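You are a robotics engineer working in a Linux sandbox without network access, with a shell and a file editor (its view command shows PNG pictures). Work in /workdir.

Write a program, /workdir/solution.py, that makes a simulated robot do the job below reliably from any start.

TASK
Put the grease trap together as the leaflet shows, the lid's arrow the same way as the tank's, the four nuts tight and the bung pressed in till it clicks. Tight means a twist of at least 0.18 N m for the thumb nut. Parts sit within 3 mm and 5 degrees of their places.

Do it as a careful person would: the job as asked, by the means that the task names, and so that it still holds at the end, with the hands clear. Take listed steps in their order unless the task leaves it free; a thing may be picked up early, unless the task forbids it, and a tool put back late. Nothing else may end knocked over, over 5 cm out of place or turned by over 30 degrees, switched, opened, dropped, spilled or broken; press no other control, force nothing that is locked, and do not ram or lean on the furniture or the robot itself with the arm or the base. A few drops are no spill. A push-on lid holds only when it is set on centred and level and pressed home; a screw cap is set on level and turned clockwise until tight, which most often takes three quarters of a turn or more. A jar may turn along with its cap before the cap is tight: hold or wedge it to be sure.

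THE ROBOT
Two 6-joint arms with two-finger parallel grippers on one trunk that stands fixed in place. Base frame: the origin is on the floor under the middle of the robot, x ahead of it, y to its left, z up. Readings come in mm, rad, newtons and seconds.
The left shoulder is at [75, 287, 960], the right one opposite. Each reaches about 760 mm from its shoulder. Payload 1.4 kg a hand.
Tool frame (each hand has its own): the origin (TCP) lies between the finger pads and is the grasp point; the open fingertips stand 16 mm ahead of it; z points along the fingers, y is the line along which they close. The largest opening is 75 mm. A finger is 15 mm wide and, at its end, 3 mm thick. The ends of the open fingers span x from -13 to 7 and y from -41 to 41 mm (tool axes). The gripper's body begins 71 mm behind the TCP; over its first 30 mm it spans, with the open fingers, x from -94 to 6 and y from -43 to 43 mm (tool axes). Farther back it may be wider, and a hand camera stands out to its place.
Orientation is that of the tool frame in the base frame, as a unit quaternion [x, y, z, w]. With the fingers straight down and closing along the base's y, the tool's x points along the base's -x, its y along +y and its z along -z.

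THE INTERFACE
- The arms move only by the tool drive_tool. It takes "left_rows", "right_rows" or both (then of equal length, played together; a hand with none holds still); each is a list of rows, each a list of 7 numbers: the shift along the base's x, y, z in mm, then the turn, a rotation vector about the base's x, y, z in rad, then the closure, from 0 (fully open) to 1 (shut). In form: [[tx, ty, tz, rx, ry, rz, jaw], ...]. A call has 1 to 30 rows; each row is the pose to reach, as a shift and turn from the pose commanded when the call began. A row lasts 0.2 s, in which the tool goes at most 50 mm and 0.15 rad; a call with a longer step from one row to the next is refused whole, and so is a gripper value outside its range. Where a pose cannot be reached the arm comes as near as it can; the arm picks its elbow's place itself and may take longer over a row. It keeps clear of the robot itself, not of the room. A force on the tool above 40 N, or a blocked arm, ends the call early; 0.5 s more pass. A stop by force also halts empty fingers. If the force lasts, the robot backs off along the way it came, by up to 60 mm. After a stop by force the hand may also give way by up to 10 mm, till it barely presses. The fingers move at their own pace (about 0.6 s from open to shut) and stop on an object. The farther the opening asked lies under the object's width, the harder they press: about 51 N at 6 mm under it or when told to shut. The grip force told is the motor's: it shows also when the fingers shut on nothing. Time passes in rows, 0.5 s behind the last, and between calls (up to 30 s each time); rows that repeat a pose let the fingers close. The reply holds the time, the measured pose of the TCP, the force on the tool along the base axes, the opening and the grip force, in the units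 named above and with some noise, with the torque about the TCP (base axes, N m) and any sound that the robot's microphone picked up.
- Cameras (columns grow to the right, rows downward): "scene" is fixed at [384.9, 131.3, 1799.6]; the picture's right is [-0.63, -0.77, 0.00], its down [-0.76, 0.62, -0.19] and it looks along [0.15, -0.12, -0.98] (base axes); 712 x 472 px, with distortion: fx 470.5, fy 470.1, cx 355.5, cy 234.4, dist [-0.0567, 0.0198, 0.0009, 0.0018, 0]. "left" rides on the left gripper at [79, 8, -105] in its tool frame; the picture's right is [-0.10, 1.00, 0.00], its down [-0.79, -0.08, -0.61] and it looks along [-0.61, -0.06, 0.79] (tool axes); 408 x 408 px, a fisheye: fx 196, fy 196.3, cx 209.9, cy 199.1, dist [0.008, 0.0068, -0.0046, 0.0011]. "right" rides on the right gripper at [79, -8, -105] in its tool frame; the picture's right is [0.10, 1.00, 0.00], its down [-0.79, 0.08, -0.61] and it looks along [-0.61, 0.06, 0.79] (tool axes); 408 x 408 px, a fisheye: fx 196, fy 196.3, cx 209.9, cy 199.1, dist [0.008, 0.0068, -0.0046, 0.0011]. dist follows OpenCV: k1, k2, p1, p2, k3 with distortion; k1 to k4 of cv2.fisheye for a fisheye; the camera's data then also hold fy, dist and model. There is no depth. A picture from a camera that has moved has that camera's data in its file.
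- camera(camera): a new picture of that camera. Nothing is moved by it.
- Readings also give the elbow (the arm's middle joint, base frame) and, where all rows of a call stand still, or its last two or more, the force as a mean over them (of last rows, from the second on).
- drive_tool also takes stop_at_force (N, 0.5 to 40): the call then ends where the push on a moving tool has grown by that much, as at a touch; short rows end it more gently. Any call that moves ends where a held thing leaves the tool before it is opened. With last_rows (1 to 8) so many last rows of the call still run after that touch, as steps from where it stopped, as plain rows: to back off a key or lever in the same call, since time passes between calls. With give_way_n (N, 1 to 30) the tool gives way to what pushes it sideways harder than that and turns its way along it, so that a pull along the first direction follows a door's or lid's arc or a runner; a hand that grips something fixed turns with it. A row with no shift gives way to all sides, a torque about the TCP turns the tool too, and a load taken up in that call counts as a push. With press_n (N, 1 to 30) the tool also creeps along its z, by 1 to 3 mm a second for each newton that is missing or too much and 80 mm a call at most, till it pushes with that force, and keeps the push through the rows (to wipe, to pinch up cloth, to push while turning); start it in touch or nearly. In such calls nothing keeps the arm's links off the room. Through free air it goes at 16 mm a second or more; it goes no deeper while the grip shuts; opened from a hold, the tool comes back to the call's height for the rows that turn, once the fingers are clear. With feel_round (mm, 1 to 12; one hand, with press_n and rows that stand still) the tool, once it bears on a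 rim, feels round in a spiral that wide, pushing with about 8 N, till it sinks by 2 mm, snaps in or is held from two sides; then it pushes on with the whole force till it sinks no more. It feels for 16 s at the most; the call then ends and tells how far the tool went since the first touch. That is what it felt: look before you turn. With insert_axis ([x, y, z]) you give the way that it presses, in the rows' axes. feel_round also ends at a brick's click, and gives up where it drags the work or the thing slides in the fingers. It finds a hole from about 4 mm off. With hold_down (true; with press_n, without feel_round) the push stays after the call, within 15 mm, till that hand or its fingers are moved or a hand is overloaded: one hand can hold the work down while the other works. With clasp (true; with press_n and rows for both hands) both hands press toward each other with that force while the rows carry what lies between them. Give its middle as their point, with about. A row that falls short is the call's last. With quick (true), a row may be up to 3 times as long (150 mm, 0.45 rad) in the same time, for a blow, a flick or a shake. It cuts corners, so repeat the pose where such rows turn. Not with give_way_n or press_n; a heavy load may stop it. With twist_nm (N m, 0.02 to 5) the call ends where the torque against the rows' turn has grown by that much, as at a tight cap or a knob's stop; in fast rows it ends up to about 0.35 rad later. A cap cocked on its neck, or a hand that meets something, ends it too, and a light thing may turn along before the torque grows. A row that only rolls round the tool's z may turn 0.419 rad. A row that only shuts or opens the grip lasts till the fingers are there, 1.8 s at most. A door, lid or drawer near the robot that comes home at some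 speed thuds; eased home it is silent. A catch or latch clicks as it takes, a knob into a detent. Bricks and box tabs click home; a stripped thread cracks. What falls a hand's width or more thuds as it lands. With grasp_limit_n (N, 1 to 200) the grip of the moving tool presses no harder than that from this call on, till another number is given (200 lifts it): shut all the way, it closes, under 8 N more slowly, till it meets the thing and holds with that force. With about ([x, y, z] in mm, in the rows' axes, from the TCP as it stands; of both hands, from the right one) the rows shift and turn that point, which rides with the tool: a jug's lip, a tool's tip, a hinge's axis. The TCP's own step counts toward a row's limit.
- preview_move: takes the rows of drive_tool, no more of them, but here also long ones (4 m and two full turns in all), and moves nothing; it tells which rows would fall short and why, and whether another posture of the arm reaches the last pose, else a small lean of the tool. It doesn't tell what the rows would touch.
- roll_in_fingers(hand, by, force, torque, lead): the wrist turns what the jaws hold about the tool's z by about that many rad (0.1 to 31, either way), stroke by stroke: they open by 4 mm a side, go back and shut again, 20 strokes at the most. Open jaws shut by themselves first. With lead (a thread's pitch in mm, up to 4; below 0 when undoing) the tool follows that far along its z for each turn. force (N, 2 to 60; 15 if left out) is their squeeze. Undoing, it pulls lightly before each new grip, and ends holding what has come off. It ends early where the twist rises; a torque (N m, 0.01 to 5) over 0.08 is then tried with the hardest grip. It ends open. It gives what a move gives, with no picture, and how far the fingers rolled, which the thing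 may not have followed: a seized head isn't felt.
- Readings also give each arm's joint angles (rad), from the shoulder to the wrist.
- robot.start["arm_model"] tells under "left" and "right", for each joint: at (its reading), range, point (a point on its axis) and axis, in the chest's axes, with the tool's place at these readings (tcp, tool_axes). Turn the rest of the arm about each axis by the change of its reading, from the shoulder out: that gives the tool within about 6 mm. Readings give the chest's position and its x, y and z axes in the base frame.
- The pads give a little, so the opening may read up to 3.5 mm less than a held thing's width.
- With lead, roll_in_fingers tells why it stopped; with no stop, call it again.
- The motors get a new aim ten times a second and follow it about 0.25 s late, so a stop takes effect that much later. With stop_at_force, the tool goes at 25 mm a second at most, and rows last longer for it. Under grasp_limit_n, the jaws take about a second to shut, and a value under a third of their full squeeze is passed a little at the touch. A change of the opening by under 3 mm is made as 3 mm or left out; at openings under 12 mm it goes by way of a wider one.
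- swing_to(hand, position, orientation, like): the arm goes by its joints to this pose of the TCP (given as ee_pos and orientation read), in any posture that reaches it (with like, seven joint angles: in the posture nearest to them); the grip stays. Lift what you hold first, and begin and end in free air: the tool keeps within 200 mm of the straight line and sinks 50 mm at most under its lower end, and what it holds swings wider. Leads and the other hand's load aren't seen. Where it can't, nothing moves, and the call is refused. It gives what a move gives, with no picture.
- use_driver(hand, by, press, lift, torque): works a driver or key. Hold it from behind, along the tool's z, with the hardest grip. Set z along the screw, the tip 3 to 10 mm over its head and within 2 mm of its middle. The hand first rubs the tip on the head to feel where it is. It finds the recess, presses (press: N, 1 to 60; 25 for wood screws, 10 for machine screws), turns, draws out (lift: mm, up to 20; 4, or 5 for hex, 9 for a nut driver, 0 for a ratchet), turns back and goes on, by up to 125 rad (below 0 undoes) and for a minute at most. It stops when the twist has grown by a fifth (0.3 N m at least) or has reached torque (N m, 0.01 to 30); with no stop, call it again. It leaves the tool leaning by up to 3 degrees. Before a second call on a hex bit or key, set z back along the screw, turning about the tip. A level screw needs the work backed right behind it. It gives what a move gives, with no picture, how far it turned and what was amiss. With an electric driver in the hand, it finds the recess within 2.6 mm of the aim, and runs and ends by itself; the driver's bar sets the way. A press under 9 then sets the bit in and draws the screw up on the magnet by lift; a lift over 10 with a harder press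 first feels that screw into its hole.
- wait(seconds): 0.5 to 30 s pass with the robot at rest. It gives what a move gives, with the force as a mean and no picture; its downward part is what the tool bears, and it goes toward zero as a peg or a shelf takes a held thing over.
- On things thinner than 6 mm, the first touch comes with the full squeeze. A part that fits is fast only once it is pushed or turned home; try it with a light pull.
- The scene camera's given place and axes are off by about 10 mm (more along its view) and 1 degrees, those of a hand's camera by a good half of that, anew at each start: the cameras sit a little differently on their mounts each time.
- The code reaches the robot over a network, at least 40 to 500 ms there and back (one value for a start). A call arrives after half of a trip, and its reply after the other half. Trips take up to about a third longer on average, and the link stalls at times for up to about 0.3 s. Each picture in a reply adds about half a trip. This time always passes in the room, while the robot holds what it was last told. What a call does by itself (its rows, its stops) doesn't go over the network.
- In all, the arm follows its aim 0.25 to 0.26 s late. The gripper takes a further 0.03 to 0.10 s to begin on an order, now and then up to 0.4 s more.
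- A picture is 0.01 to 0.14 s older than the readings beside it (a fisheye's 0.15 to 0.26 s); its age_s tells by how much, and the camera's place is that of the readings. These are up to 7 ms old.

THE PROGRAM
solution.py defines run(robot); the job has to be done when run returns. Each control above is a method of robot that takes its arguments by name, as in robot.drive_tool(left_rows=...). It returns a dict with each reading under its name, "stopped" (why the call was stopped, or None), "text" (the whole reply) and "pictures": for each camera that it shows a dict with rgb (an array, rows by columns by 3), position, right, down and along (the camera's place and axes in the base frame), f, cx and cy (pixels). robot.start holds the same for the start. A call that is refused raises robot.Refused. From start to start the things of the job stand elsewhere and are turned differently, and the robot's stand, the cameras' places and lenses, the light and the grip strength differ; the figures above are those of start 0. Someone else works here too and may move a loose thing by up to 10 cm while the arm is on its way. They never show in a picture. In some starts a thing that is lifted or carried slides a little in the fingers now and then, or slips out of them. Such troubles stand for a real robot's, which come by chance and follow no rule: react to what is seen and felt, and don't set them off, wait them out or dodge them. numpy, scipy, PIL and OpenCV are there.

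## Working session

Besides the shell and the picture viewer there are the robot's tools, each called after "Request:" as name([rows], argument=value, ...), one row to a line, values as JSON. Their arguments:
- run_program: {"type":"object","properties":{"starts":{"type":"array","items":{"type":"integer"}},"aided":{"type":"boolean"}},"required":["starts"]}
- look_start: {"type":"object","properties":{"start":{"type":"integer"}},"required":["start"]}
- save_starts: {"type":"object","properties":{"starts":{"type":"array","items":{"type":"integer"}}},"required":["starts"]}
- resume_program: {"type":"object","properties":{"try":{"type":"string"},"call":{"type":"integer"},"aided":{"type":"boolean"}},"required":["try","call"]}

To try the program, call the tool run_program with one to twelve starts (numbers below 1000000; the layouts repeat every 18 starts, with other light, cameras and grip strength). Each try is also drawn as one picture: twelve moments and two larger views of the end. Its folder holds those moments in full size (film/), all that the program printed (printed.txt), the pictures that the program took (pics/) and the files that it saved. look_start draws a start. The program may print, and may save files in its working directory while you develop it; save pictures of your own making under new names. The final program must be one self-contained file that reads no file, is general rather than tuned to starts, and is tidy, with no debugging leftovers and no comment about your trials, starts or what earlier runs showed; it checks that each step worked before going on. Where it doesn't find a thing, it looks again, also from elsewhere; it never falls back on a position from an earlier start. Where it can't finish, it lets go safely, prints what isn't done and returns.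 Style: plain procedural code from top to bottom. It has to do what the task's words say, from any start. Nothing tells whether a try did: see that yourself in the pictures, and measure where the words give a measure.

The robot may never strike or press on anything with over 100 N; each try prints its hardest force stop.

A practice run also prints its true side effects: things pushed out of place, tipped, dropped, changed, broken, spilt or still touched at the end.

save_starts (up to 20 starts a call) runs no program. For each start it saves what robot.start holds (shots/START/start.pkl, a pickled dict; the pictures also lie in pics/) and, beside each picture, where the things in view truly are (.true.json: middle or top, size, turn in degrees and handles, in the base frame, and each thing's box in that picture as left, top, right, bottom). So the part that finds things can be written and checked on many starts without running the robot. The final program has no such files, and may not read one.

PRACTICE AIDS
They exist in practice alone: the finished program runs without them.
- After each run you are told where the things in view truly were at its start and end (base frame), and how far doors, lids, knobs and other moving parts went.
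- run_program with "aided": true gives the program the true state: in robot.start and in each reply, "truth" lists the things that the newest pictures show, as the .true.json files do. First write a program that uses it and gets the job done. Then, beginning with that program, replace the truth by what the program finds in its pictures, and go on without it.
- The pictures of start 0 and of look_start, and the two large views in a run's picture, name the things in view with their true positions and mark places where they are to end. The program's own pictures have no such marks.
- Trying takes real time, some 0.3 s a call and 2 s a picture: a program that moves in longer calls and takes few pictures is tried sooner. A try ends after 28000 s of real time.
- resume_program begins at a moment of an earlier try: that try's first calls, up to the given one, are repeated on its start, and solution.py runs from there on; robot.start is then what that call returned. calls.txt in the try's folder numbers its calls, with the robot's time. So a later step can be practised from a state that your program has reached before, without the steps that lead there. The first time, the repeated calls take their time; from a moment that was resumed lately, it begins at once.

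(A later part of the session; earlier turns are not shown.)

```bash
cd /workdir; cat src/d_things.py src/e_filter.py
```

```text
# ---------------------------------------------------------------- the things of the job
# Each frame has its origin in the middle of the thing's underside; the arrows of tank and lid are +x.

FLANGE_TOP, STUD_TOP, TANK_FLOOR, SPIGOT_TOP, LID_THICKNESS = 114, 132, 18, 38, 6
STUDS = [(-108, 74), (108, 74), (108, -74), (-108, -74)]
SLOT_X = {"screen": -35, "baffle": 10, "weir": 55}
PLATE_HEIGHT = {"screen": 90, "baffle": 92, "weir": 72}
RACK_X = {"screen": 290, "baffle": 190, "weir": 240}
STRAINER_X, SPIGOT_X, BUNG_HOLE_X = -73, 84, 80
NUTS = ["nut 1", "nut 2", "nut 3", "nut 4"]
FACING_FRONT = rot_x(90 * DEG)

SHAPES = {
    "board": joined(mark(rectangle(-359.5, 359.5, -139.3, 139.3, 8), 0),
                    shape(solids=[block(rectangle(-360, 360, -140, 140), -12, 0)]),
                    shape(solids=[block(rectangle(x - 8, x + 8, 4, 128), 0, 17) for x in RACK_X.values()])),
    "tank": joined(
        mark(rectangle(-122, 122, -86, 86, 8), FLANGE_TOP),
        rim(rectangle(-107, 107, -62, 62), TANK_FLOOR, FLANGE_TOP, 15),
        walls(107, 62, 122, 86, FLANGE_TOP - 3, FLANGE_TOP),
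        walls(107, 62, 109.5, 64.5, 14, FLANGE_TOP - 2),
        shape([outline_edges(rectangle(-109.5, 109.5, -64.5, 64.5), 14, FLANGE_TOP - 3, top=False)],
              [block(rectangle(-108, 108, -63, 63), 14, TANK_FLOOR)]),
        placed(pose((0, -64.5, 0), FACING_FRONT), mark(rectangle(-60, 60, 58, 88), 0, YELLOW)),
        placed(pose((0, 0, 84), rot_y(-90 * DEG)), prism(circle(19.8), 109.5, 132)),
        placed(pose((0, 0, 60), rot_y(90 * DEG)), prism(circle(16), 109.5, 132, DARK)),
        prism(circle(10.3, SPIGOT_X), TANK_FLOOR, SPIGOT_TOP, bottom=False),
        *[prism(circle(2.9, x, y, 16), FLANGE_TOP, STUD_TOP) for x, y in STUDS]),
    "screen": plate(PLATE_HEIGHT["screen"]),
    "baffle": plate(PLATE_HEIGHT["baffle"], BLUE),
    "weir": plate(PLATE_HEIGHT["weir"], YELLOW),
    "strainer": joined(shape([outline_edges(rectangle(-57.6, 57.6, -28.6, 28.6), 0, 78, rim=2.5)]),
                       rim(rectangle(-55.2, 55.2, -26, 26), 0, 78, 2.5),
                       shape(solids=[block(rectangle(-57.6, 57.6, -28.6, 28.6), 0, 78)]),
                       prism(rectangle(-5.8, 5.8, -25.5, 25.5), 78, 91.5, bottom=False)),
    "pipe": joined(prism(circle(13.9), 0, 80), rim(circle(10.9), 0, 80, 3)),
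    "lid": joined(prism(rectangle(-121.8, 121.8, -85.8, 85.8, 8), 0, LID_THICKNESS),
                  prism(rectangle(-38.5, 38.5, -7.3, 7.3), LID_THICKNESS, 31.6),
                  mark(rectangle(-60.2, 60.2, -60.2, -29.9), LID_THICKNESS, YELLOW),
                  rim(circle(11.3, BUNG_HOLE_X), 0, LID_THICKNESS),
                  *[rim(circle(3.5, x, y, 12), 0, LID_THICKNESS) for x, y in STUDS]),
    "bung": joined(prism(circle(14.7), 8, 10.6, ORANGE), prism(circle(8.8), 10.6, 24),
                   shape(solids=[block(circle(11, sides=12), 0, 8)])),
    **{nut: joined(prism(circle(13.35), 6, 18, RED), mark(circle(2.9, sides=12), 18, DARK),
                   shape(solids=[block(circle(7, sides=12), 0, 6)])) for nut in NUTS},
}

# Where the parts board keeps each part.  This only tells where to look first.
BOARD_PLACE = {"tank": pose((0, 42, 0)), "strainer": pose((215, -75, 0)), "pipe": pose((325, -75, 0)),
               "lid": pose((-262, 0, 0), rot_z(90 * DEG)), "bung": pose((115, -105, 0)),
               **{name: pose((x, 66, 0)) for name, x in RACK_X.items()},
               **{nut: pose((-125 + 60 * k, -105, 0)) for k, nut in enumerate(NUTS)}}
WEIGHT = {"screen": .5, "baffle": .5, "weir": .4, "strainer": 1., "pipe": .3, "lid": 3., "bung": .1,
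          **{nut: .1 for nut in NUTS}}  # newtons


# ---------------------------------------------------------------- the arms

HANDS = ("left", "right")
SIDE = {"left": 1, "right": -1}
JOINT_LOW = np.array([-2.583, -1.535, .035, -1.535, .035, -2.059])
JOINT_HIGH = np.array([3.019, 2.059, 3.054, 1.535, 3.106, 2.059])
STIFFNESS = np.array([80, 80, 80, 10, 10, 10.])  # N m per rad
FRICTION = np.array([5, 15, 14, 9, 8, 8.]) / 1000  # how far a joint trails its command
UPPER_ARM, FOREARM, ELBOW_KINK = 264, np.hypot(245, 60), np.arctan2(60, 245)
FLIP = np.diag([-1., 1, -1])
FULL_OPENING = 75
# A finger, from tip to root: z, outer face, and z, x, y of its slanted far edge; y counts from the pad.
FINGER = np.array([(14.8, 3., 14.8, -2.3, -.4), (6.8, 4.2, 6.8, -11.7, -.1), (-1.2, 5.5, -1.2, -19.7, .3),
                   (-13.2, 7.8, -11.2, -27.8, .7), (-25.2, 12.7, -21.2, -35.9, 1.1),
                   (-37.2, 17.5, -31.2, -44.2, 1.5), (-49.2, 22.2, -41.2, -52.9, 2.)])
FINGER_FRONT = 7.4


def shoulder(hand):
    return np.array([60, 300 * SIDE[hand], 960.])


def arm_chain(hand, q):
    """The tool's pose, and a point on and the direction of each joint's axis."""
    s = SIDE[hand]
    R0 = rot_z(-s * q[0])
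    R1 = R0 @ rot_y(q[1])
    R2 = R1 @ rot_y(q[2] - np.pi / 2)
    R3 = R2 @ rot_y(q[3] - np.pi / 2)
    R4 = R3 @ rot_x(s * (q[4] - np.pi / 2))
    R5 = R4 @ rot_z(s * q[5])
    points = np.cumsum([shoulder(hand), R0 @ (20, 0, 0), R1 @ (0, 0, UPPER_ARM), R2 @ (245, 0, 60),
                        R3 @ (0, 0, -74), np.zeros(3)], axis=0)
    axes = np.array([-s * UP, R0[:, 1], R0[:, 1], R0[:, 1], s * R3[:, 0], s * R4[:, 2]])
    return pose(points[5] + R5 @ (-44, 0, -166.3), R5 @ FLIP), points, axes


def arm_jacobian(hand, q, point=None):
    """Shift of a point (the TCP if none) and turn of the tool for each joint's turn, in base axes."""
    tool, points, axes = arm_chain(hand, q)
    return np.hstack([np.cross(axes, (tool[:3, 3] if point is None else point) - points), axes]).T


def arm_joints(hand, tool):
    """The joint angles for a tool pose, and how far the arm must stretch (516 at the most)."""
    s = SIDE[hand]
    wrist = apply(tool, (-44, 0, -166.3)) - shoulder(hand)
    bearing = heading(wrist)
    M = rot_z(-bearing) @ tool[:3, :3] @ FLIP
    pitch = np.arctan2(M[0, 2], M[2, 2])
    x, z = np.hypot(wrist[0], wrist[1]) - 20 + 74 * np.sin(pitch), wrist[2] + 74 * np.cos(pitch)
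    stretch = np.hypot(x, z)
    bend = np.arccos(np.clip((stretch ** 2 - UPPER_ARM ** 2 - FOREARM ** 2) / (2 * UPPER_ARM * FOREARM), -1, 1))
    lift = np.arctan2(x, z) - np.arctan2(FOREARM * np.sin(bend), UPPER_ARM + FOREARM * np.cos(bend))
    return np.array([-s * bearing, lift, bend + ELBOW_KINK, pitch + np.pi - lift - bend - ELBOW_KINK,
                     np.pi / 2 - s * np.arcsin(np.clip(M[1, 2], -1, 1)), s * np.arctan2(M[1, 0], M[1, 1])]), stretch


def own_weight_torque(hand, q):
    tool, points, axes = arm_chain(hand, q)
    middles = np.vstack([points[0], (points[1:4] + points[2:5]) / 2, points[5], apply(tool, (-44, 0, -90))])
    weights = np.array([0, 14.4, 9.8, 4.6, 3.9, 7.8]) / 1000
    levers = np.triu(np.ones((6, 6))) * weights @ middles - points * np.cumsum(weights[::-1])[::-1, None]
    return (np.cross(levers, -UP) * axes).sum(1)


def tool_axes(bearing, tilt):
    """Fingers tilted from straight down toward the bearing, closing level, with the camera behind."""
    return rot_z(bearing) @ rot_y(-tilt) @ FLIP


def finger_outline(opening):
    """The fingers' edges as the hand's camera sees them."""
    edges, front = [], np.array([1., 0, 0])
    for s in (1, -1):
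        out = np.array([0, s, 0.])
        outer = np.c_[np.full(7, FINGER_FRONT), s * (opening / 2 + FINGER[:, 1]), FINGER[:, 0]]
        far = np.c_[FINGER[:, 3], s * (opening / 2 + FINGER[:, 4]), FINGER[:, 2]]
        tip = np.array([FINGER_FRONT, far[0, 1], far[0, 2]])
        edges += [edge(a, b, front, out, 9, 9, PRINTED, ANY) for a, b in zip([tip, *outer], outer)]
        edges += [edge(a, b, -out, -front, 9, 9, PRINTED, ANY) for a, b in zip([tip, *far[:-2]], far)]
    return shape(edges)


def gripper_solids(opening):
    """What hides things from the hand's own camera, a little grown."""
    solids = [block(rectangle(-100, 11, -50, 50), -200, -62), block(rectangle(-100, 11, -62, 62), -75, -56)]
    sections = [(17, 4.5, -4), (-13, 9.5, -32), (-56, 27, -72)]
    for s in (1, -1):
        for pair in zip(sections, sections[1:]):
            solids.append(hull([(x, s * (opening / 2 + y), z) for z, thick, far in pair
                                for x in (far, 9) for y in (-1, thick)]))
    return solids


def spread_points(corners, step):
    """Points about `step` apart on all lines between the given corners."""
    corners = np.array(corners, float)
    return np.vstack([np.linspace(a, b, int(np.linalg.norm(b - a) / step) + 2)
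                      for k, a in enumerate(corners) for b in corners[:k]])


def finger_points():
    points = []
    for z in np.r_[16:-30:-3.5, -30:-72:-7]:
        far = np.interp(-z, np.r_[-FINGER[:, 2], 62], np.r_[FINGER[:, 3], -90])
        thick = np.interp(-z, -FINGER[:, 0], FINGER[:, 1])
        points += [(x, y, z) for x in np.linspace(far, FINGER_FRONT, 5) for y in (0, thick)]
    return np.array(points)


def body_points():
    """Points on the gripper's body, its motors, the camera and the camera's rod."""
    ring = circle(1, sides=10)
    camera = [(x, y, z) for x in (72, 86, 100) for y in np.linspace(-22, 22, 6) for z in (-100, -114, -128)]
    return np.vstack([spread_points([(x, y, z) for x in (-94, 6) for y in (-43, 43)], 9) for z in (-71, -101)]
                     + [np.c_[ring * r + (-44, 0), np.full(10, z)] for r, z in ((31, -125), (40, -150), (45, -185))]
                     + [camera, np.linspace((-15, 0, -122), (75, 0, -112), 12)])


FINGER_POINTS, BODY_POINTS = finger_points(), body_points()


# ---------------------------------------------------------------- what is known, and how well

class S:
    """The state of the run."""


ARM_SIGMA = {"base": np.array([13, 13, 10, .015, .015, .015]), "offset": np.full(6, .05), "gain": np.full(6, .008),
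             "sag": np.array([.01, 3, 4, 8, 8, .01]) / 1000, "backlash": np.full(6, .0015),
             "play": np.array([1, 1, 1.3, 2, 2.5, 2.5]) / 1000, "tool": np.array([1, 1, 2, .008, .008, .001]),
             "mount": np.array([4, 4, 6.5, .008, .008, .008])}
MIDDLE_JOINTS = np.array([0, .6, 1.3, .7, 1.57, 0])
SLOTS = {key: slice(6 * k, 6 * k + 6) for k, key in enumerate(
    [(hand, what) for hand in HANDS for what in ARM_SIGMA] + ["scene", *SHAPES])}
ON_SUPPORT = (2, 2, .3, .2 * DEG, .2 * DEG, 1 * DEG)


class Trouble(Exception):
    """A step did not work; the text says what went wrong."""


def reset_slot(key, sigma):
    k = SLOTS[key]
    S.x[k], S.cov[k, :], S.cov[:, k] = 0, 0, 0
    S.cov[k, k] = np.diag(np.square(sigma))


def take_reply(reply):
    """Notes the readings; the play of a joint that has moved is less well known."""
    S.reply = reply
    for hand in HANDS:
        read = pose(reply[hand + "_ee_pos"], Rotation.from_quat(reply[hand + "_orientation"]).as_matrix())
        q = np.array(reply[hand + "_joint angles"])[[0, 1, 3, 4, 5, 6]]
        tool = arm_chain(hand, q)[0]
        trust = np.array([8, 8, 8, 1200, 1200, 1200.])
        gap = np.r_[read[:3, 3] - tool[:3, 3], turn_vector(read[:3, :3] @ tool[:3, :3].T)] * trust
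        J = arm_jacobian(hand, q) * trust[:, None]
        q = q + np.linalg.solve(J.T @ J + 1000. ** 2 * np.eye(6), J.T @ gap)
        k, keep = SLOTS[hand, "play"], np.exp(-np.maximum(abs(q - S.q.get(hand, q)) - .001, 0) / .1)
        S.x[k] *= keep
        S.cov[k, :] *= keep[:, None]
        S.cov[:, k] *= keep
        S.cov[k, k] += np.diag((1 - keep ** 2) * ARM_SIGMA["play"] ** 2)
        S.q[hand], S.opening[hand] = q, reply[hand + "_opening"]
        S.aim.setdefault(hand, read)
        S.way[hand] = np.tanh(trailing(hand) / .003)


def held_by(hand):
    return next((name for name, parent in S.parent.items() if parent == hand), None)


def load_torque(hand, q):
    """Joint torques (N m) from the weight of what the hand carries."""
    name = held_by(hand)
    if name is None:
        return np.zeros(6)
    middle = apply(arm_chain(hand, q)[0], local_pose(name)[:3, 3])
    return -S.weight[name] / 1000 * arm_jacobian(hand, q, middle)[2]


def trailing(hand):
    """How far each joint trails its command, beyond what the load explains."""
    return arm_joints(hand, S.aim[hand])[0] - S.q[hand] + load_torque(hand, S.q[hand]) / STIFFNESS


def joint_error(hand, q, x, way):
    """How far the true joint angles lie from the readings q, each joint having come its way (-1 to 1)."""
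    offset, gain, sag, backlash, play = (x[SLOTS[hand, k]] for k in ("offset", "gain", "sag", "backlash", "play"))
    torque = own_weight_torque(hand, q) + load_torque(hand, q)
    return offset + gain * (q - MIDDLE_JOINTS) + sag * torque + backlash * way + play


def base_error(hand, x):
    return pose(shoulder(hand)) @ nudge(x[SLOTS[hand, "base"]]) @ pose(-shoulder(hand))


def true_joints(hand, tool):
    """The true joint angles and the arm's stretch for a true pose of the tool."""
    return arm_joints(hand, inverse(base_error(hand, S.x)) @ tool @ inverse(nudge(S.x[SLOTS[hand, "tool"]])))


def local_pose(name, x=None):
    return S.base[name] @ nudge((S.x if x is None else x)[SLOTS[name]])


def where(name, x=None):
    """The true pose, in the base frame, of a thing or of a hand's tool."""
    x = S.x if x is None else x
    if name in HANDS:
        q = S.q[name] + joint_error(name, S.q[name], x, S.way[name])
        return base_error(name, x) @ arm_chain(name, q)[0] @ nudge(x[SLOTS[name, "tool"]])
    parent = S.parent[name]
    return local_pose(name, x) if parent is None else where(parent, x) @ local_pose(name, x)


def camera_at(camera, x=None):
    x = S.x if x is None else x
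    if camera == "scene":
        return S.base["scene"] @ nudge(x[SLOTS["scene"]])
    return where(camera, x) @ S.base[camera] @ nudge(x[SLOTS[camera, "mount"]])


def put(name, parent, world_pose, sigma=ON_SUPPORT):
    """Notes that a thing now stands on, or is held by, the parent."""
    base = world_pose if parent is None else inverse(where(parent)) @ world_pose
    S.parent[name], S.base[name] = parent, base
    reset_slot(name, sigma)


def loosen(name, sigma, frame=np.eye(4)):
    """Allows that a thing has shifted since it was last seen; sigma is meant in the given frame of the thing."""
    R = frame[:3, :3]
    A = np.block([[R, np.cross(frame[:3, 3], R.T).T], [np.zeros((3, 3)), R]]) * sigma
    S.cov[SLOTS[name], SLOTS[name]] += A @ A.T


def linearise(camera, name, x):
    """The pose of a thing in a camera's frame, and how it changes with the state."""
    keys, link = ["scene"] if camera == "scene" else [(camera, what) for what in ARM_SIGMA], name
    while link is not None:
        keys += [(link, what) for what in ARM_SIGMA] if link in HANDS else [link]
        link = S.parent.get(link)
    seen = inverse(camera_at(camera, x)) @ where(name, x)
    H = np.zeros((6, len(x)))
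    for i in {i for key in keys for i in range(SLOTS[key].start, SLOTS[key].stop)}:
        shifted = x.copy()
        shifted[i] += 1e-5
        H[:, i] = between(seen, inverse(camera_at(camera, shifted)) @ where(name, shifted)) / 1e-5
    return seen, H


def absorb(camera, name, fit, seen, H):
    """Kalman update by one fit, which is never trusted beyond a small floor."""
    floor = np.diag(np.square([.25, .25, .25, .002, .002, .002]))
    soften = np.linalg.inv(np.eye(6) + fit["information"] @ floor)
    information, pull = soften @ fit["information"], soften @ fit["pull"]
    x = S.x
    for again in (True, False):
        gain = S.cov @ H.T @ np.linalg.inv(np.eye(6) + information @ H @ S.cov @ H.T)
        away = between(seen, fit["pose"])
        x = S.x + gain @ (information @ (away + H @ (x - S.x)) + pull)
        if not again or np.linalg.norm(away[3:]) < .02:
            break
        seen, H = linearise(camera, name, x)
    S.x, S.cov = x, S.cov - gain @ information @ H @ S.cov
    S.cov = (S.cov + S.cov.T) / 2


# ---------------------------------------------------------------- looking

def snapshot(camera):
    picture = dict(S.robot.camera(camera=camera)["pictures"][camera])
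    picture["camera"] = camera
    return picture


def blockers(camera, skip):
    """The solids, in the camera's frame, of the hand and of all things but the skipped ones."""
    eye = camera_at(camera)
    solids = [planes @ inverse(where(name)) @ eye for name in S.parent if name not in skip
              for planes in SHAPES[name]["solids"]]
    if camera in HANDS and camera not in skip:
        solids += [planes @ inverse(where(camera)) @ eye for planes in gripper_solids(S.opening[camera])]
    return solids


def try_fit(picture, name, part=None, skip=()):
    """Fits a thing where it is expected, without yet believing the result."""
    camera = picture["camera"]
    seen, H = linearise(camera, name, S.x)
    cov = H @ S.cov @ H.T + np.diag(np.square([.3, .3, .3, .002, .002, .002]))
    fit = fit_shape(picture, part or SHAPES[name], seen, cov, blockers(camera, (name, *skip)))
    return fit, seen, H


def see(picture, name, part=None, skip=(), least=.55):
    """Updates the state from a thing in a picture.  True if it is there, None if it could not show."""
    fit, seen, H = try_fit(picture, name, part, skip)
    if fit is None:
        return None
    if fit["match"] < least:
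        return False
    absorb(picture["camera"], name, fit, seen, H)
    return True


def see_fingers(picture):
    hand = picture["camera"]
    return see(picture, hand, finger_outline(S.opening[hand]), skip=SHAPES)


def look(hand, *names):
    """Takes a picture with a hand's camera and fits the named things; tells which were found."""
    picture = snapshot(hand)
    found = {name: see(picture, name) for name in names}
    if held_by(hand) is None and S.opening[hand] > 35 and S.finger_looks[hand] < 6:
        S.finger_looks[hand] += bool(see_fingers(picture))
    S.picture = picture
    return found
```

```bash
cd /workdir; cat src/f_motion.py src/g_survey.py
```

```text
# ---------------------------------------------------------------- room for the hand

def solid_table(name):
    solids = SHAPES[name]["solids"]
    corners = SHAPES[name]["edges"][:, :3]
    return (np.vstack(solids), np.cumsum([0] + [len(s) for s in solids[:-1]]),
            corners.min(0) - (40, 40, 60), corners.max(0) + 60)


SOLID_TABLES = {name: solid_table(name) for name in SHAPES}
TABLE_BELOW_BOARD = 12


def obstacles(*skip):
    """The things that stand about, each with the pose that takes the base frame into its own."""
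    return {name: inverse(where(name)) for name in S.parent if name not in skip and S.parent[name] not in HANDS}


def distance(points, scene):
    """How near the points come to the things of a scene or to the table; 40 stands for far."""
    nearest = min(40, points[:, 2].min() - S.table)
    for name, to_own in scene.items():
        planes, first, low, high = SOLID_TABLES[name]
        own = apply(to_own, points)
        own = own[((own > low) & (own < high)).all(1)]
        if len(own):
            depth = np.maximum.reduceat(own @ planes[:, :3].T + planes[:, 3], first, axis=1)
            nearest = min(nearest, depth.min())
    return nearest


def fingers_at(opening):
    one = FINGER_POINTS + (0, opening / 2, 0)
    return np.vstack([one, one * (1, -1, 1)])


def hand_points(hand):
    """Points on the hand and on what it holds, in the tool's frame."""
    name = held_by(hand)
    load = [apply(local_pose(name), SHAPES[name]["edges"][::3, :3])] if name else []
    return np.vstack([fingers_at(S.opening[hand]), BODY_POINTS, *load])


def reach_margin(hand, tool):
    """Positive if the arm reaches the pose with room to spare; roughly in mm."""
    q, stretch = true_joints(hand, tool)
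    q = q - S.x[SLOTS[hand, "offset"]]
    wrist = apply(tool, (-44, 0, -166.3)) - shoulder(hand)
    return min(505 - stretch, stretch - 130, 200 * (np.minimum(q - JOINT_LOW, JOINT_HIGH - q).min() - .07),
               np.hypot(wrist[0], wrist[1]) - 130)


def leaned_into_reach(hand, tool):
    """The pose itself, or else the pose leaned about the TCP as little as the arm needs."""
    across = np.cross(unit((tool[:3, 3] - shoulder(hand)) * (1, 1, 0)), UP)
    for degrees in sorted(np.arange(-60, 61, 1.5), key=abs):
        leaned = pose(tool[:3, 3], nudge(np.r_[0, 0, 0, across * degrees * DEG])[:3, :3] @ tool[:3, :3])
        if reach_margin(hand, leaned) >= -4:
            return leaned
    raise Trouble(f"the {hand} arm does not reach {tool[:3, 3].round()}")


def raised(tool, height):
    return pose(height * UP) @ tool


# ---------------------------------------------------------------- moving

def wanted_joints(hand, tool):
    """The readings that the joints will have when the tool truly is at the pose."""
    q = true_joints(hand, tool)[0]
    return q - joint_error(hand, q - S.x[SLOTS[hand, "offset"]], S.x, 0)


def closure(opening):
    return float(np.clip(1 - opening / FULL_OPENING, 0, 1))


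def drive(hand, commands, jaws=None, **options):
    """Sends one row for each commanded set of joint angles, and more where the steps are too long."""
    jaws = [S.jaw[hand]] * len(commands) if jaws is None else jaws
    steps, last = [], arm_joints(hand, S.aim[hand])[0]
    for q, jaw in zip(commands, jaws):
        q = np.clip(q, JOINT_LOW + (.01, .01, .3, .01, .01, .01), JOINT_HIGH - .01)
        gap = between(arm_chain(hand, last)[0], arm_chain(hand, q)[0])
        count = int(max(np.linalg.norm(gap[:3]) / 44, np.linalg.norm(gap[3:]) / .135, abs(q - last).max() / .25)) + 1
        steps += [(arm_chain(hand, last + (q - last) * k / count)[0], jaw) for k in range(1, count + 1)]
        last = q
    while steps:
        start, rows = S.aim[hand], []
        while steps and len(rows) < 30 and np.linalg.norm(between(start, steps[0][0])[3:]) < 2.6:
            S.aim[hand], S.jaw[hand] = steps.pop(0)
            shift, turn = S.aim[hand][:3, 3] - start[:3, 3], turn_vector(S.aim[hand][:3, :3] @ start[:3, :3].T)
            rows.append([float(v) for v in (*shift, *turn, S.jaw[hand])])
        take_reply(S.robot.drive_tool(**{hand + "_rows": rows}, **options))
        if S.reply["stopped"]:
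            S.aim[hand] = arm_chain(hand, S.q[hand])[0]
            raise Trouble(f"the {hand} arm was stopped: {S.reply['stopped']}")


def lead(hand, q, force=None, at=None):
    """How far the command must lie beyond the joints q to bear the load and push with a force (N)."""
    torque = -load_torque(hand, q)
    if force is not None:
        torque = torque + arm_jacobian(hand, q, at)[:3].T @ force / 1000
    return torque / STIFFNESS


def line(start, end, step):
    """Poses from start (left out) to end, with steps of at most `step` mm at the fingers or the wrist."""
    shift, turn = end[:3, 3] - start[:3, 3], turn_vector(end[:3, :3] @ start[:3, :3].T)
    count = int(max(np.linalg.norm(shift), 300 * np.linalg.norm(turn)) / step) + 1
    return [pose(start[:3, 3] + shift * f, nudge(np.r_[0, 0, 0, turn * f])[:3, :3] @ start[:3, :3])
            for f in np.arange(1, count + 1) / count]


def commands_along(hand, poses, start=None):
    """Joint commands that lead each joint by its friction in the way that it is going."""
    q = S.q[hand] if start is None else start
    drag = np.clip(trailing(hand) / FRICTION, -1, 1) * (start is None)
    commands = []
    for tool in poses:
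        q, before = wanted_joints(hand, tool), q
        drag = np.clip(drag + (q - before) / .003, -1, 1)
        commands.append(q + lead(hand, q) + (.9 * FRICTION - S.x[SLOTS[hand, "backlash"]]) * drag)
    return commands


def move(hand, tool, step=20, opening=None):
    """Goes straight to a pose, easing in at the end."""
    if opening is not None:
        S.jaw[hand] = closure(opening)
    poses = line(where(hand), tool, step)
    if len(poses) > 1:
        poses[-1:] = line(poses[-2], tool, step * .55)
    drive(hand, commands_along(hand, poses))


def miss(hand, tool, point=(0, 0, 0)):
    """How far a point of the tool is from where the pose would have it: level, in height, in angle."""
    now = where(hand)
    gap = apply(tool, point) - apply(now, point)
    return np.hypot(gap[0], gap[1]), abs(gap[2]), np.linalg.norm(between(now, tool)[3:])


def settle(hand, tool, level=1., height=2., angle=.02, point=(0, 0, 0), tries=4):
    """Corrects the joints, against their friction, till a point of the tool is near enough to its aim."""
    for _ in range(tries):
        if (np.array(miss(hand, tool, point)) <= (level, height, angle)).all():
            return True
        q, now = S.q[hand], where(hand)
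        trust = 1 / np.array([level, level, height, angle, angle, angle])
        gap = np.r_[apply(tool, point) - apply(now, point), turn_vector(tool[:3, :3] @ now[:3, :3].T)] * trust
        J = arm_jacobian(hand, q, apply(now, point)) * trust[:, None]
        need = np.linalg.solve(J.T @ J + np.diag(1 / np.array([.02, .012, .012, .03, .03, .03]) ** 2), J.T @ gap)
        way = np.sign(need)
        lag, slack = trailing(hand), S.x[SLOTS[hand, "backlash"]] * (S.way[hand] - way)
        drag = np.where(abs(need) > .001, way * np.clip(way * lag, .8 * FRICTION, 2.5 * FRICTION) + slack, .8 * lag)
        drive(hand, [q + need + lead(hand, q) + drag])
    return bool((np.array(miss(hand, tool, point)) <= (level, height, angle)).all())


def arc(hand, start, end, step):
    """Poses from start to end that swing round the arm's base."""
    centre = shoulder(hand) * (1, 1, 0)
    a, b = (heading(M[:3, 3] - centre) for M in (start, end))
    flat = [pose(R=rot_z(-angle)) @ pose(-centre) @ M for angle, M in ((a, start), (b, end))]
    rolls = [SIDE[hand] * arm_joints(hand, M)[0][5] for M in (start, end)]
    flat = [M @ pose(R=rot_z(roll)) for M, roll in zip(flat, rolls)]
    span = max(np.linalg.norm(end[:3, 3] - start[:3, 3]), 300 * np.linalg.norm(between(start, end)[3:]),
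               300 * abs(rolls[1] - rolls[0]))
    count, turn = int(span / step) + 1, between(*flat)[3:]
    return [pose(centre, rot_z(a + f * (b - a)))
            @ pose(flat[0][:3, 3] * (1 - f) + flat[1][:3, 3] * f, flat[0][:3, :3])
            @ nudge(np.r_[0, 0, 0, turn * f]) @ pose(R=rot_z(-rolls[0] * (1 - f) - rolls[1] * f))
            for f in np.arange(1, count + 1) / count]


def travel(hand, tool, opening=None, step=30):
    """Goes to a pose by the lowest way, up, across and down, that leaves room around hand and load."""
    start, scene, points = where(hand), obstacles(), hand_points(hand)
    if opening is not None:
        points = np.vstack([points, fingers_at(opening)])
    for rise in range(0, 261, 20):
        top = min(start[2, 3], tool[2, 3]) + rise
        a, b = (raised(M, max(top - M[2, 3], 0)) for M in (start, tool))
        across = [leaned_into_reach(hand, M) for M in arc(hand, a, b, step)]
        room = [distance(apply(M, points), scene) for M in across]
        ends = [distance(apply(M, points), scene) - 3 for M in (start, tool)]
        gone = [np.array([np.linalg.norm(between(end, M) * (1, 1, 1, 150, 150, 150)) for M in across])
                for end in (a, b)]
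        if (room >= np.minimum(28, np.minimum(ends[0] + .4 * gone[0], ends[1] + .4 * gone[1]))).all():
            break
    else:
        raise Trouble(f"no free way for the {hand} hand")
    up = line(start, a, step * .7) if a[2, 3] > start[2, 3] + 1 else []
    down = line(b, tool, step * .7) if b[2, 3] > tool[2, 3] + 1 else []
    poses = [leaned_into_reach(hand, M) for M in up] + across + [leaned_into_reach(hand, M) for M in down]
    if len(poses) > 1:
        poses[-1:] = line(poses[-2], poses[-1], step * .4)
    jaws = [S.jaw[hand] if opening is None or k < len(up) else closure(opening) for k in range(len(poses))]
    drive(hand, commands_along(hand, poses), jaws)


def set_jaws(hand, opening, force=None):
    """Opens or shuts the fingers where the hand stands."""
    options = {} if force is None else {"grasp_limit_n": force}
    drive(hand, [arm_joints(hand, S.aim[hand])[0]] * 2, [closure(opening)] * 2, **options)


# ---------------------------------------------------------------- finding the kit

def begin(robot):
    S.robot, S.x, S.cov = robot, np.zeros(6 * len(SLOTS)), np.zeros((6 * len(SLOTS),) * 2)
    S.q, S.way, S.opening, S.aim, S.parent, S.weight = {}, {}, {}, {}, {}, dict(WEIGHT)
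    S.finger_looks, S.working, S.oriented = {hand: 0 for hand in HANDS}, None, []
    take_reply(robot.start)
    S.jaw = {hand: closure(S.opening[hand]) for hand in HANDS}
    pictures = {camera: {**picture, "camera": camera} for camera, picture in robot.start["pictures"].items()}
    S.base = {"scene": camera_pose(pictures["scene"])}
    reset_slot("scene", (8, 8, 15, .015, .015, .015))
    for hand in HANDS:
        for what, sigma in ARM_SIGMA.items():
            reset_slot((hand, what), sigma)
        S.x[SLOTS[hand, "backlash"]] = -.001
        S.base[hand] = inverse(S.aim[hand]) @ camera_pose(pictures[hand])
        see_fingers(pictures[hand])
    return pictures["scene"]


def colour_maps(picture):
    """How red, orange, yellow and blue each pixel is, from 0 to 1, whatever the light."""
    r, g, b = np.moveaxis(np.log(cv2.GaussianBlur(picture["rgb"], (0, 0), .7).astype(np.float32) + 12), 2, 0)
    warm, cool = r - g - np.median(r - g), g - b - np.median(g - b)
    maps = {RED: (warm - 1.3 * abs(cool) - .15) / .25, ORANGE: np.minimum(warm - .15, cool - .25) / .15,
            YELLOW: (cool - 1.5 * abs(warm - .1) - .3) / .25, BLUE: np.minimum(-warm - .1, -cool - .15) / .15}
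    return {colour: np.clip(m, 0, 1) for colour, m in maps.items()}


def kit_shape():
    return joined(SHAPES["board"], *[placed(M, SHAPES[name]) for name, M in BOARD_PLACE.items()])


def board_guesses(picture, height):
    """Poses of the board that put the coloured parts on the picture's coloured patches, best first."""
    maps, to_camera, cell = colour_maps(picture), inverse(camera_at("scene")), 5
    x, y = np.meshgrid(np.arange(-100, 1200, cell), np.arange(-1000, 1000, cell), indexing="ij")
    spots = [(RED, nut, (0, 0, 16)) for nut in NUTS] + [
        (ORANGE, "bung", (0, 0, 16)), (YELLOW, "lid", (-40, -45, 6)), (YELLOW, "lid", (40, -45, 6)),
        (YELLOW, "weir", (0, 0, 60)), (BLUE, "baffle", (0, -35, 75)), (BLUE, "baffle", (0, 35, 75))]
    layers = []
    for colour, name, point in spots:
        spot = apply(BOARD_PLACE[name], point)
        uv = project(picture, apply(to_camera, np.stack([x, y, np.full(x.shape, height + spot[2])], -1)))
        layer = cv2.remap(cv2.dilate(maps[colour], np.ones((3, 3))), uv.astype(np.float32), None, cv2.INTER_LINEAR)
        layers.append((spot, cv2.GaussianBlur(layer, (0, 0), 1.2)))
    guesses = []
    for yaw in np.arange(0, 360, 2) * DEG:
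        total = 0
        for spot, layer in layers:
            shift = rot_z(yaw) @ spot / cell
            total = total + cv2.warpAffine(layer, np.array([[1, 0, -shift[1]], [0, 1, -shift[0]]]), layer.shape[::-1])
        k = np.argmax(total)
        guesses.append((total.flat[k], pose((x.flat[k], y.flat[k], height), rot_z(yaw))))
    best = []
    for score, M in sorted(guesses, key=lambda guess: -guess[0]):
        if all(np.linalg.norm(between(M, other) * (1, 1, 1, 0, 0, 300)) > 60 for other in best):
            best.append(M)
    return best[:3]


def find_board(picture):
    """Finds the board with its parts in a picture of the scene camera."""
    kit, sigma, fits = kit_shape(), (12, 12, 20, .1 * DEG, .1 * DEG, 2.5 * DEG), []
    for guess in board_guesses(picture, 750):
        put("board", None, guess, sigma)
        fit = try_fit(picture, "board", kit)[0]
        fits += [(fit["score"], guess)] if fit else []
    if not fits:
        return False
    put("board", None, max(fits, key=lambda fit: fit[0])[1], sigma)
    if not see(picture, "board", kit, least=.5):
        return False
    for name, place in BOARD_PLACE.items():
        put(name, "board", where("board") @ place)
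    S.table = where("board")[2, 3] - TABLE_BELOW_BOARD
    return True
```

```bash
cd /workdir; cat src/h_grip.py src/i_steps.py
```

```text
# ---------------------------------------------------------------- taking and leaving

ALL_ROUND, BOTH_WAYS = np.arange(0, 360, 10) * DEG, (0, np.pi)
PAD = np.array([2., 0, 10])  # the middle of the pads' ends, in the tool's frame
HARDEST = 200


def grip_at(point, tilt, bearing=0.):
    """The tool's pose that has the pads' ends at a point, fingers tilted toward the bearing."""
    return pose(point, tool_axes(bearing, tilt)) @ pose(-PAD)


def tipped(grip, angle):
    """The grip leaned sideways, about the level line through the pads' ends."""
    point, axis = apply(grip, PAD), np.cross(grip[:3, 1], UP)
    return nudge(np.r_[point, axis * angle]) @ pose(-point) @ grip


def ease(hand, tool, points, scene, rise):
    """How well the hand gets to a pose from above; negative if it hardly does."""
    reach = min(reach_margin(hand, tool), reach_margin(hand, raised(tool, rise)) + 5)
    if reach < -10:
        return reach - 100
    room = min(distance(apply(raised(tool, height), points), scene) for height in (0, 25, 50, 80))
    q = true_joints(hand, tool)[0]
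    return (min(reach, 22) + min(4 * (room - 5), 0) + .15 * min(room, 20)
            - 2 * abs(q[4] - np.pi / 2) - abs(q[5]))


def choose_grip(name, styles, turns, goal, openings, rise, leans=(0,)):
    """Picks the hand and the style of grip that suit both where the thing is and where it is to go.

    Gives the score, the hand, the lean for taking, and the tool's pose on the thing for taking and leaving."""
    scene, start, end = obstacles(name), where(name), where("tank") @ goal
    wide, narrow = (np.vstack([fingers_at(opening), BODY_POINTS]) for opening in openings)
    options = []
    for hand in HANDS:
        for style, cost in styles:
            grips = [pose(R=rot_z(turn)) @ style for turn in turns]
            leave = max((ease(hand, end @ grip, narrow, scene, rise), k) for k, grip in enumerate(grips))
            take = max((ease(hand, start @ tipped(grip, lean), wide, scene, 20) - 1.5 * abs(lean) / DEG, k, lean)
                       for k, grip in enumerate(grips) for lean in leans) if leave[0] > -60 else (-99, 0, 0)
            low, high = sorted((take[0], leave[0]))
            options.append((low + .3 * high - cost, hand, take[2], grips[take[1]], grips[leave[1]]))
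    return max(options, key=lambda option: option[0])


def park(hand):
    bearing = .5 * SIDE[hand]
    travel(hand, pose(shoulder(hand) + rot_z(bearing) @ (250, 0, 60), tool_axes(bearing, 0)))


def use(hand):
    """Takes the other hand out of the way and lets this one get its bearings."""
    other = HANDS[hand == "left"]
    if S.working != hand and np.linalg.norm((where(other)[:3, 3] - where("tank")[:3, 3])[:2]) < 520:
        park(other)
    S.working = hand
    if hand not in S.oriented:
        for k, spot in enumerate([(-40 * SIDE[hand], -130, 290), (40, -60, 240)]):
            spot = apply(where("tank"), spot)
            tool = pose(spot, tool_axes(heading(spot - shoulder(hand)) - .5 * k * SIDE[hand], 25 * DEG))
            travel(hand, leaned_into_reach(hand, tool), FULL_OPENING)
            picture = snapshot(hand)
            if not S.oriented and not k:
                see(picture, "board", kit_shape(), skip=SHAPES)
            for name in S.parent:
                see(picture, name)
            see_fingers(picture)
        S.oriented.append(hand)


def see_load(picture):
    """Checks that the carried thing lies in the fingers as before, and notes it if it has slid."""
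    name, before = held_by(picture["camera"]), S.cov.copy()
    loosen(name, (3, .2, 3, .3 * DEG, 4 * DEG, .3 * DEG), inverse(local_pose(name)) @ pose(PAD))
    fit, seen, H = try_fit(picture, name)
    if fit and fit["match"] > .55:
        moved = np.sqrt(np.mean((fit["samples"]["jacobian"] @ between(seen, fit["pose"])) ** 2))
        log("  load", name, fit["count"], float(fit["match"]), "moved", float(moved), between(seen, fit["pose"]) * (1, 1, 1, 57, 57, 57))
        if moved > .7:
            absorb(picture["camera"], name, fit, seen, H)
            return True
    S.cov = before
    return bool(fit and fit["match"] > .55)


def watch(hand, *names):
    """Looks at the tank and the named things, and at what the hand carries."""
    look(hand, "tank", *names)
    name = held_by(hand)
    if name and not see_load(S.picture):
        log("load not seen")


def take(name, plan, opening, width, hover):
    """Grips a thing, lifts it a little and notes how it lies between the fingers."""
    _, hand, lean, grip, leave = plan
    use(hand)
    for height in (hover + 30, hover, 0):
        tool = raised(where(name) @ tipped(grip, lean), height)
        if height > hover:
            travel(hand, leaned_into_reach(hand, tool), opening)
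        else:
            move(hand, tool, 10)
        found = look(hand, "board", "tank", name)
        tell(name)
        if height <= hover:
            settle(hand, raised(where(name) @ tipped(grip, lean), height), 2 if height else 1, 4 if height else 1.5)
    look(hand, "board", "tank", name)
    lies = inverse(where(hand)) @ where(name) @ tipped(grip, lean)
    log("lies", between(np.eye(4), lies) * (1, 1, 1, 57, 57, 57))
    set_jaws(hand, 0, 9 if lean else HARDEST)
    log("shut", *rd(hand))
    lies = pose(lies[:3, 3] * (1, 0, 1), rot_y(turn_vector(lies[:3, :3])[1]))
    put(name, hand, where(hand) @ lies @ inverse(leave), np.zeros(6))
    loosen(name, (.7, .3, .7, .5 * DEG, .7 * DEG, .5 * DEG), leave @ pose(PAD))
    move(hand, leaned_into_reach(hand, raised(where(hand), 28)), 6)
    if lean:
        set_jaws(hand, 0, HARDEST)
    log("lifted", *rd(hand))
    if not -4 < S.opening[hand] - width < 3:
        raise Trouble(f"the {name} is not in the fingers")
    look(hand, "board", "tank", name)
    tell(name)
    return hand


def tool_for(name, place):
    """The tool's pose that has the carried thing at a place in the tank's frame."""
    return where("tank") @ place @ inverse(local_pose(name))


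def off(name, place):
    """How far a thing is from a place in the tank's frame, as a nudge."""
    return between(where("tank") @ place, where(name))


def line_up(hand, name, place, level, angle, *names):
    """Carries the thing over a place, lowers it there, and corrects it by sight."""
    travel(hand, leaned_into_reach(hand, tool_for(name, raised(place, 18))))
    watch(hand, *names)
    move(hand, tool_for(name, place), 7)
    for _ in range(4):
        watch(hand, *names)
        tell(name)
        aim, point = tool_for(name, place), local_pose(name)[:3, 3]
        if (np.array(miss(hand, aim, point)) <= (1.2 * level, 3.5, 1.2 * angle)).all():
            break
        settle(hand, aim, level, 3, angle, point)


def guide(hand, name, places, step=5):
    """Leads the carried thing through places in the tank's frame."""
    poses = [where(hand)]
    for place in places:
        poses += line(poses[-1], tool_for(name, place), step)
    drive(hand, commands_along(hand, poses[1:]))


def pressing(hand, poses, forces, spots):
    """Joint commands that follow the poses and push at a spot of each with a force (N)."""
    return [q + arm_jacobian(hand, q, spot)[:3].T @ force / 1000 / STIFFNESS
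            for q, force, spot in zip(commands_along(hand, poses), forces, spots)]


def jiggle(hand, name, place, spot, force, size, turn=0., rows=28):
    """Presses a spot of the carried thing down and rubs it to and fro about its place, to find a hole."""
    tool, at = tool_for(name, place), apply(where("tank") @ place, spot)
    t = np.arange(1, rows + 1)
    fade, angle = np.minimum(1, (rows - t) / 3), RANDOM.uniform(0, 7) + .27 * t
    shifts = np.c_[np.cos(angle), np.sin(angle), 0 * t] * (size * fade * np.sin(t * np.pi / 4))[:, None]
    poses = [pose(at + shift, rot_z(yaw)) @ pose(-at) @ tool for shift, yaw in zip(shifts, turn * fade * np.sin(.6 * t))]
    ways = unit(np.diff(shifts, axis=0, prepend=0))
    drive(hand, pressing(hand, poses, force * (.3 * ways - UP), at + shifts))


def leave_thing(hand, name, opening, rise=35):
    """Lets go of the thing where it is, draws the hand up and looks at it."""
    lies, tool = inverse(where("tank")) @ where(name), where(hand)
    put(name, "tank", where("tank") @ lies, (1, 1, 1.5, 1 * DEG, 1 * DEG, .7 * DEG))
    drive(hand, [wanted_joints(hand, tool)] * 3, [S.jaw[hand], closure(opening), closure(opening)])
    move(hand, leaned_into_reach(hand, raised(tool, rise)), 7)
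    found = look(hand, "tank", name)[name]
    tell(name)
    return found


# ---------------------------------------------------------------- the steps of the leaflet

def fit_plate(name):
    height, goal = PLATE_HEIGHT[name], pose((SLOT_X[name], 0, TANK_FLOOR))
    styles = [(grip_at((0, y, height - 15), tilt * DEG, 90 * DEG), .05 * (tilt - y))
              for tilt in range(10, 56, 5) for y in (0, -15, -30)]
    plan = choose_grip(name, styles, BOTH_WAYS, goal, (22, 14), 105, np.arange(-15, 16, 3) * DEG)
    log(name, plan[:3], apply(plan[3], PAD), np.arccos(-plan[3][2, 2]) / DEG)
    hand = take(name, plan, 22, 3, 32)

    def corner_at(y, z, slant):
        return pose((SLOT_X[name], y, z), rot_x(slant * DEG)) @ pose((0, 60.8, 0))

    line_up(hand, name, corner_at(-57, FLANGE_TOP + 5, 6), .8, .012)
    checkpoint("over " + name)
    guide(hand, name, [corner_at(-57, FLANGE_TOP - 6, 6), corner_at(-63, FLANGE_TOP - 7, 6),
                       corner_at(-63, FLANGE_TOP - 14, 0), corner_at(-61, FLANGE_TOP - 28, 0)], 4)
    watch(hand); tell(name); log(*rd(hand))
    guide(hand, name, [raised(goal, -3)], 8)
    watch(hand); tell(name); log(*rd(hand))
    leave_thing(hand, name, 14)


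def fit_strainer():
    name, goal = "strainer", pose((STRAINER_X, 0, TANK_FLOOR), rot_z(90 * DEG))
    styles = [(grip_at((0, 0, 86.5), tilt * DEG), .05 * tilt) for tilt in range(0, 56, 5)]
    plan = choose_grip(name, styles, BOTH_WAYS, goal, (66, 51), 105)
    log(name, plan[:3], apply(plan[3], PAD), np.arccos(-plan[3][2, 2]) / DEG)
    hand = take(name, plan, 66, 51, 22)
    line_up(hand, name, raised(goal, 103), 1, .015)
    checkpoint("over " + name)
    guide(hand, name, [raised(goal, 10)], 8)
    watch(hand); tell(name); log(*rd(hand))
    settle(hand, tool_for(name, raised(goal, 8)), .8, 3, .015, local_pose(name)[:3, 3])
    guide(hand, name, [raised(goal, -3)], 5)
    watch(hand); tell(name); log(*rd(hand))
    leave_thing(hand, name, 55)


def fit_pipe():
    name, goal = "pipe", pose((SPIGOT_X, 0, TANK_FLOOR))
    styles = [(grip_at((0, 0, z), tilt * DEG), .05 * tilt + .3 * (z - 68)) for tilt in range(0, 56, 5) for z in (68, 72)]
    plan = choose_grip(name, styles, ALL_ROUND, goal, (44, 34), 105)
    log(name, plan[:3], apply(plan[3], PAD), np.arccos(-plan[3][2, 2]) / DEG)
    hand = take(name, plan, 44, 28, 26)
    travel(hand, leaned_into_reach(hand, tool_for(name, raised(goal, 108))))
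    watch(hand); tell(name)
    guide(hand, name, [raised(goal, 100), raised(goal, 28)], 8)
    for _ in range(2):
        watch(hand); tell(name)
        settle(hand, tool_for(name, raised(goal, 26)), .5, 3, .02, local_pose(name)[:3, 3])
    watch(hand); tell(name)
    checkpoint("over " + name)
    for h in (14, -3):
        guide(hand, name, [raised(goal, h)], 4)
        watch(hand); tell(name); log(*rd(hand))
    checkpoint("on " + name)
    leave_thing(hand, name, 35)


def stud_depths():
    """How far each stud has entered the lid."""
    return STUD_TOP - apply(inverse(where("tank")) @ where("lid"), np.c_[STUDS, np.zeros(4)])[:, 2]


def thread_lid(hand):
    """Works the slanted lid onto one stud, then onto its neighbour, then onto the other two."""
    def slanted(spot, pitch, roll):
        return pose(np.add(spot, STUD_TOP * UP), rot_y(pitch * DEG) @ rot_x(roll * DEG)) @ pose(np.negative(spot))

    stages = [((*STUDS[0], 0), -1.5, -3, 2, 0), ((*STUDS[1], 0), -1.5, -4, 2, .005), ((0, -74, 0), 0, -2.5, 3, .005)]
    place = raised(slanted(*stages[0][:3]), 4)
    move(hand, tool_for("lid", place), 7)
    watch(hand)
    settle(hand, tool_for("lid", place), .8, 2, .012, apply(local_pose("lid"), stages[0][0]))
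    failures = [0, 0, 0]
    while max(failures) < 7:
        depth = stud_depths()
        log("depths", depth, *rel("lid"))  #dev
        if depth.min() > 3.5:
            return
        k = 0 if depth[0] < 3 else 1 if depth[1] < 3 else 2
        spot, pitch, roll, force, turn = stages[k]
        stray = pose(np.r_[RANDOM.normal(0, 1, 2) * min(failures[k], 1), 0])
        jiggle(hand, "lid", stray @ slanted(spot, pitch, roll), spot, force, 2.5 + .4 * failures[k], turn)
        failures[k] += 1
        watch(hand)
    raise Trouble("the lid does not go over the studs")


def fit_lid():
    name, goal = "lid", pose((0, 0, FLANGE_TOP))
    styles = [(grip_at((x, 0, 16), tilt * DEG), .05 * tilt - .2 * x) for tilt in range(0, 61, 5) for x in (0, -12, -24)]
    plan = choose_grip(name, styles, (0,), goal, (34, 34), 30)
    log(name, plan[:3], apply(plan[3], PAD), np.arccos(-plan[3][2, 2]) / DEG)
    hand = take(name, plan, 34, 14.6, 30)
    checkpoint("lid lifted")
    seat_lid(hand)


def seat_lid(hand):
    name, goal = "lid", pose((0, 0, FLANGE_TOP))
    travel(hand, leaned_into_reach(hand, tool_for(name, pose((0, -65, STUD_TOP + 14)))))
    watch(hand); tell(name)
    move(hand, leaned_into_reach(hand, tool_for(name, pose((0, 0, STUD_TOP + 14)))), 10)
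    thread_lid(hand)
    for _ in range(3):
        jiggle(hand, name, goal, (0, 0, 0), 4, 1, rows=10)
        watch(hand); tell(name); log(stud_depths())
        if stud_depths().min() > 15.5:
            break
    leave_thing(hand, name, 34)
```

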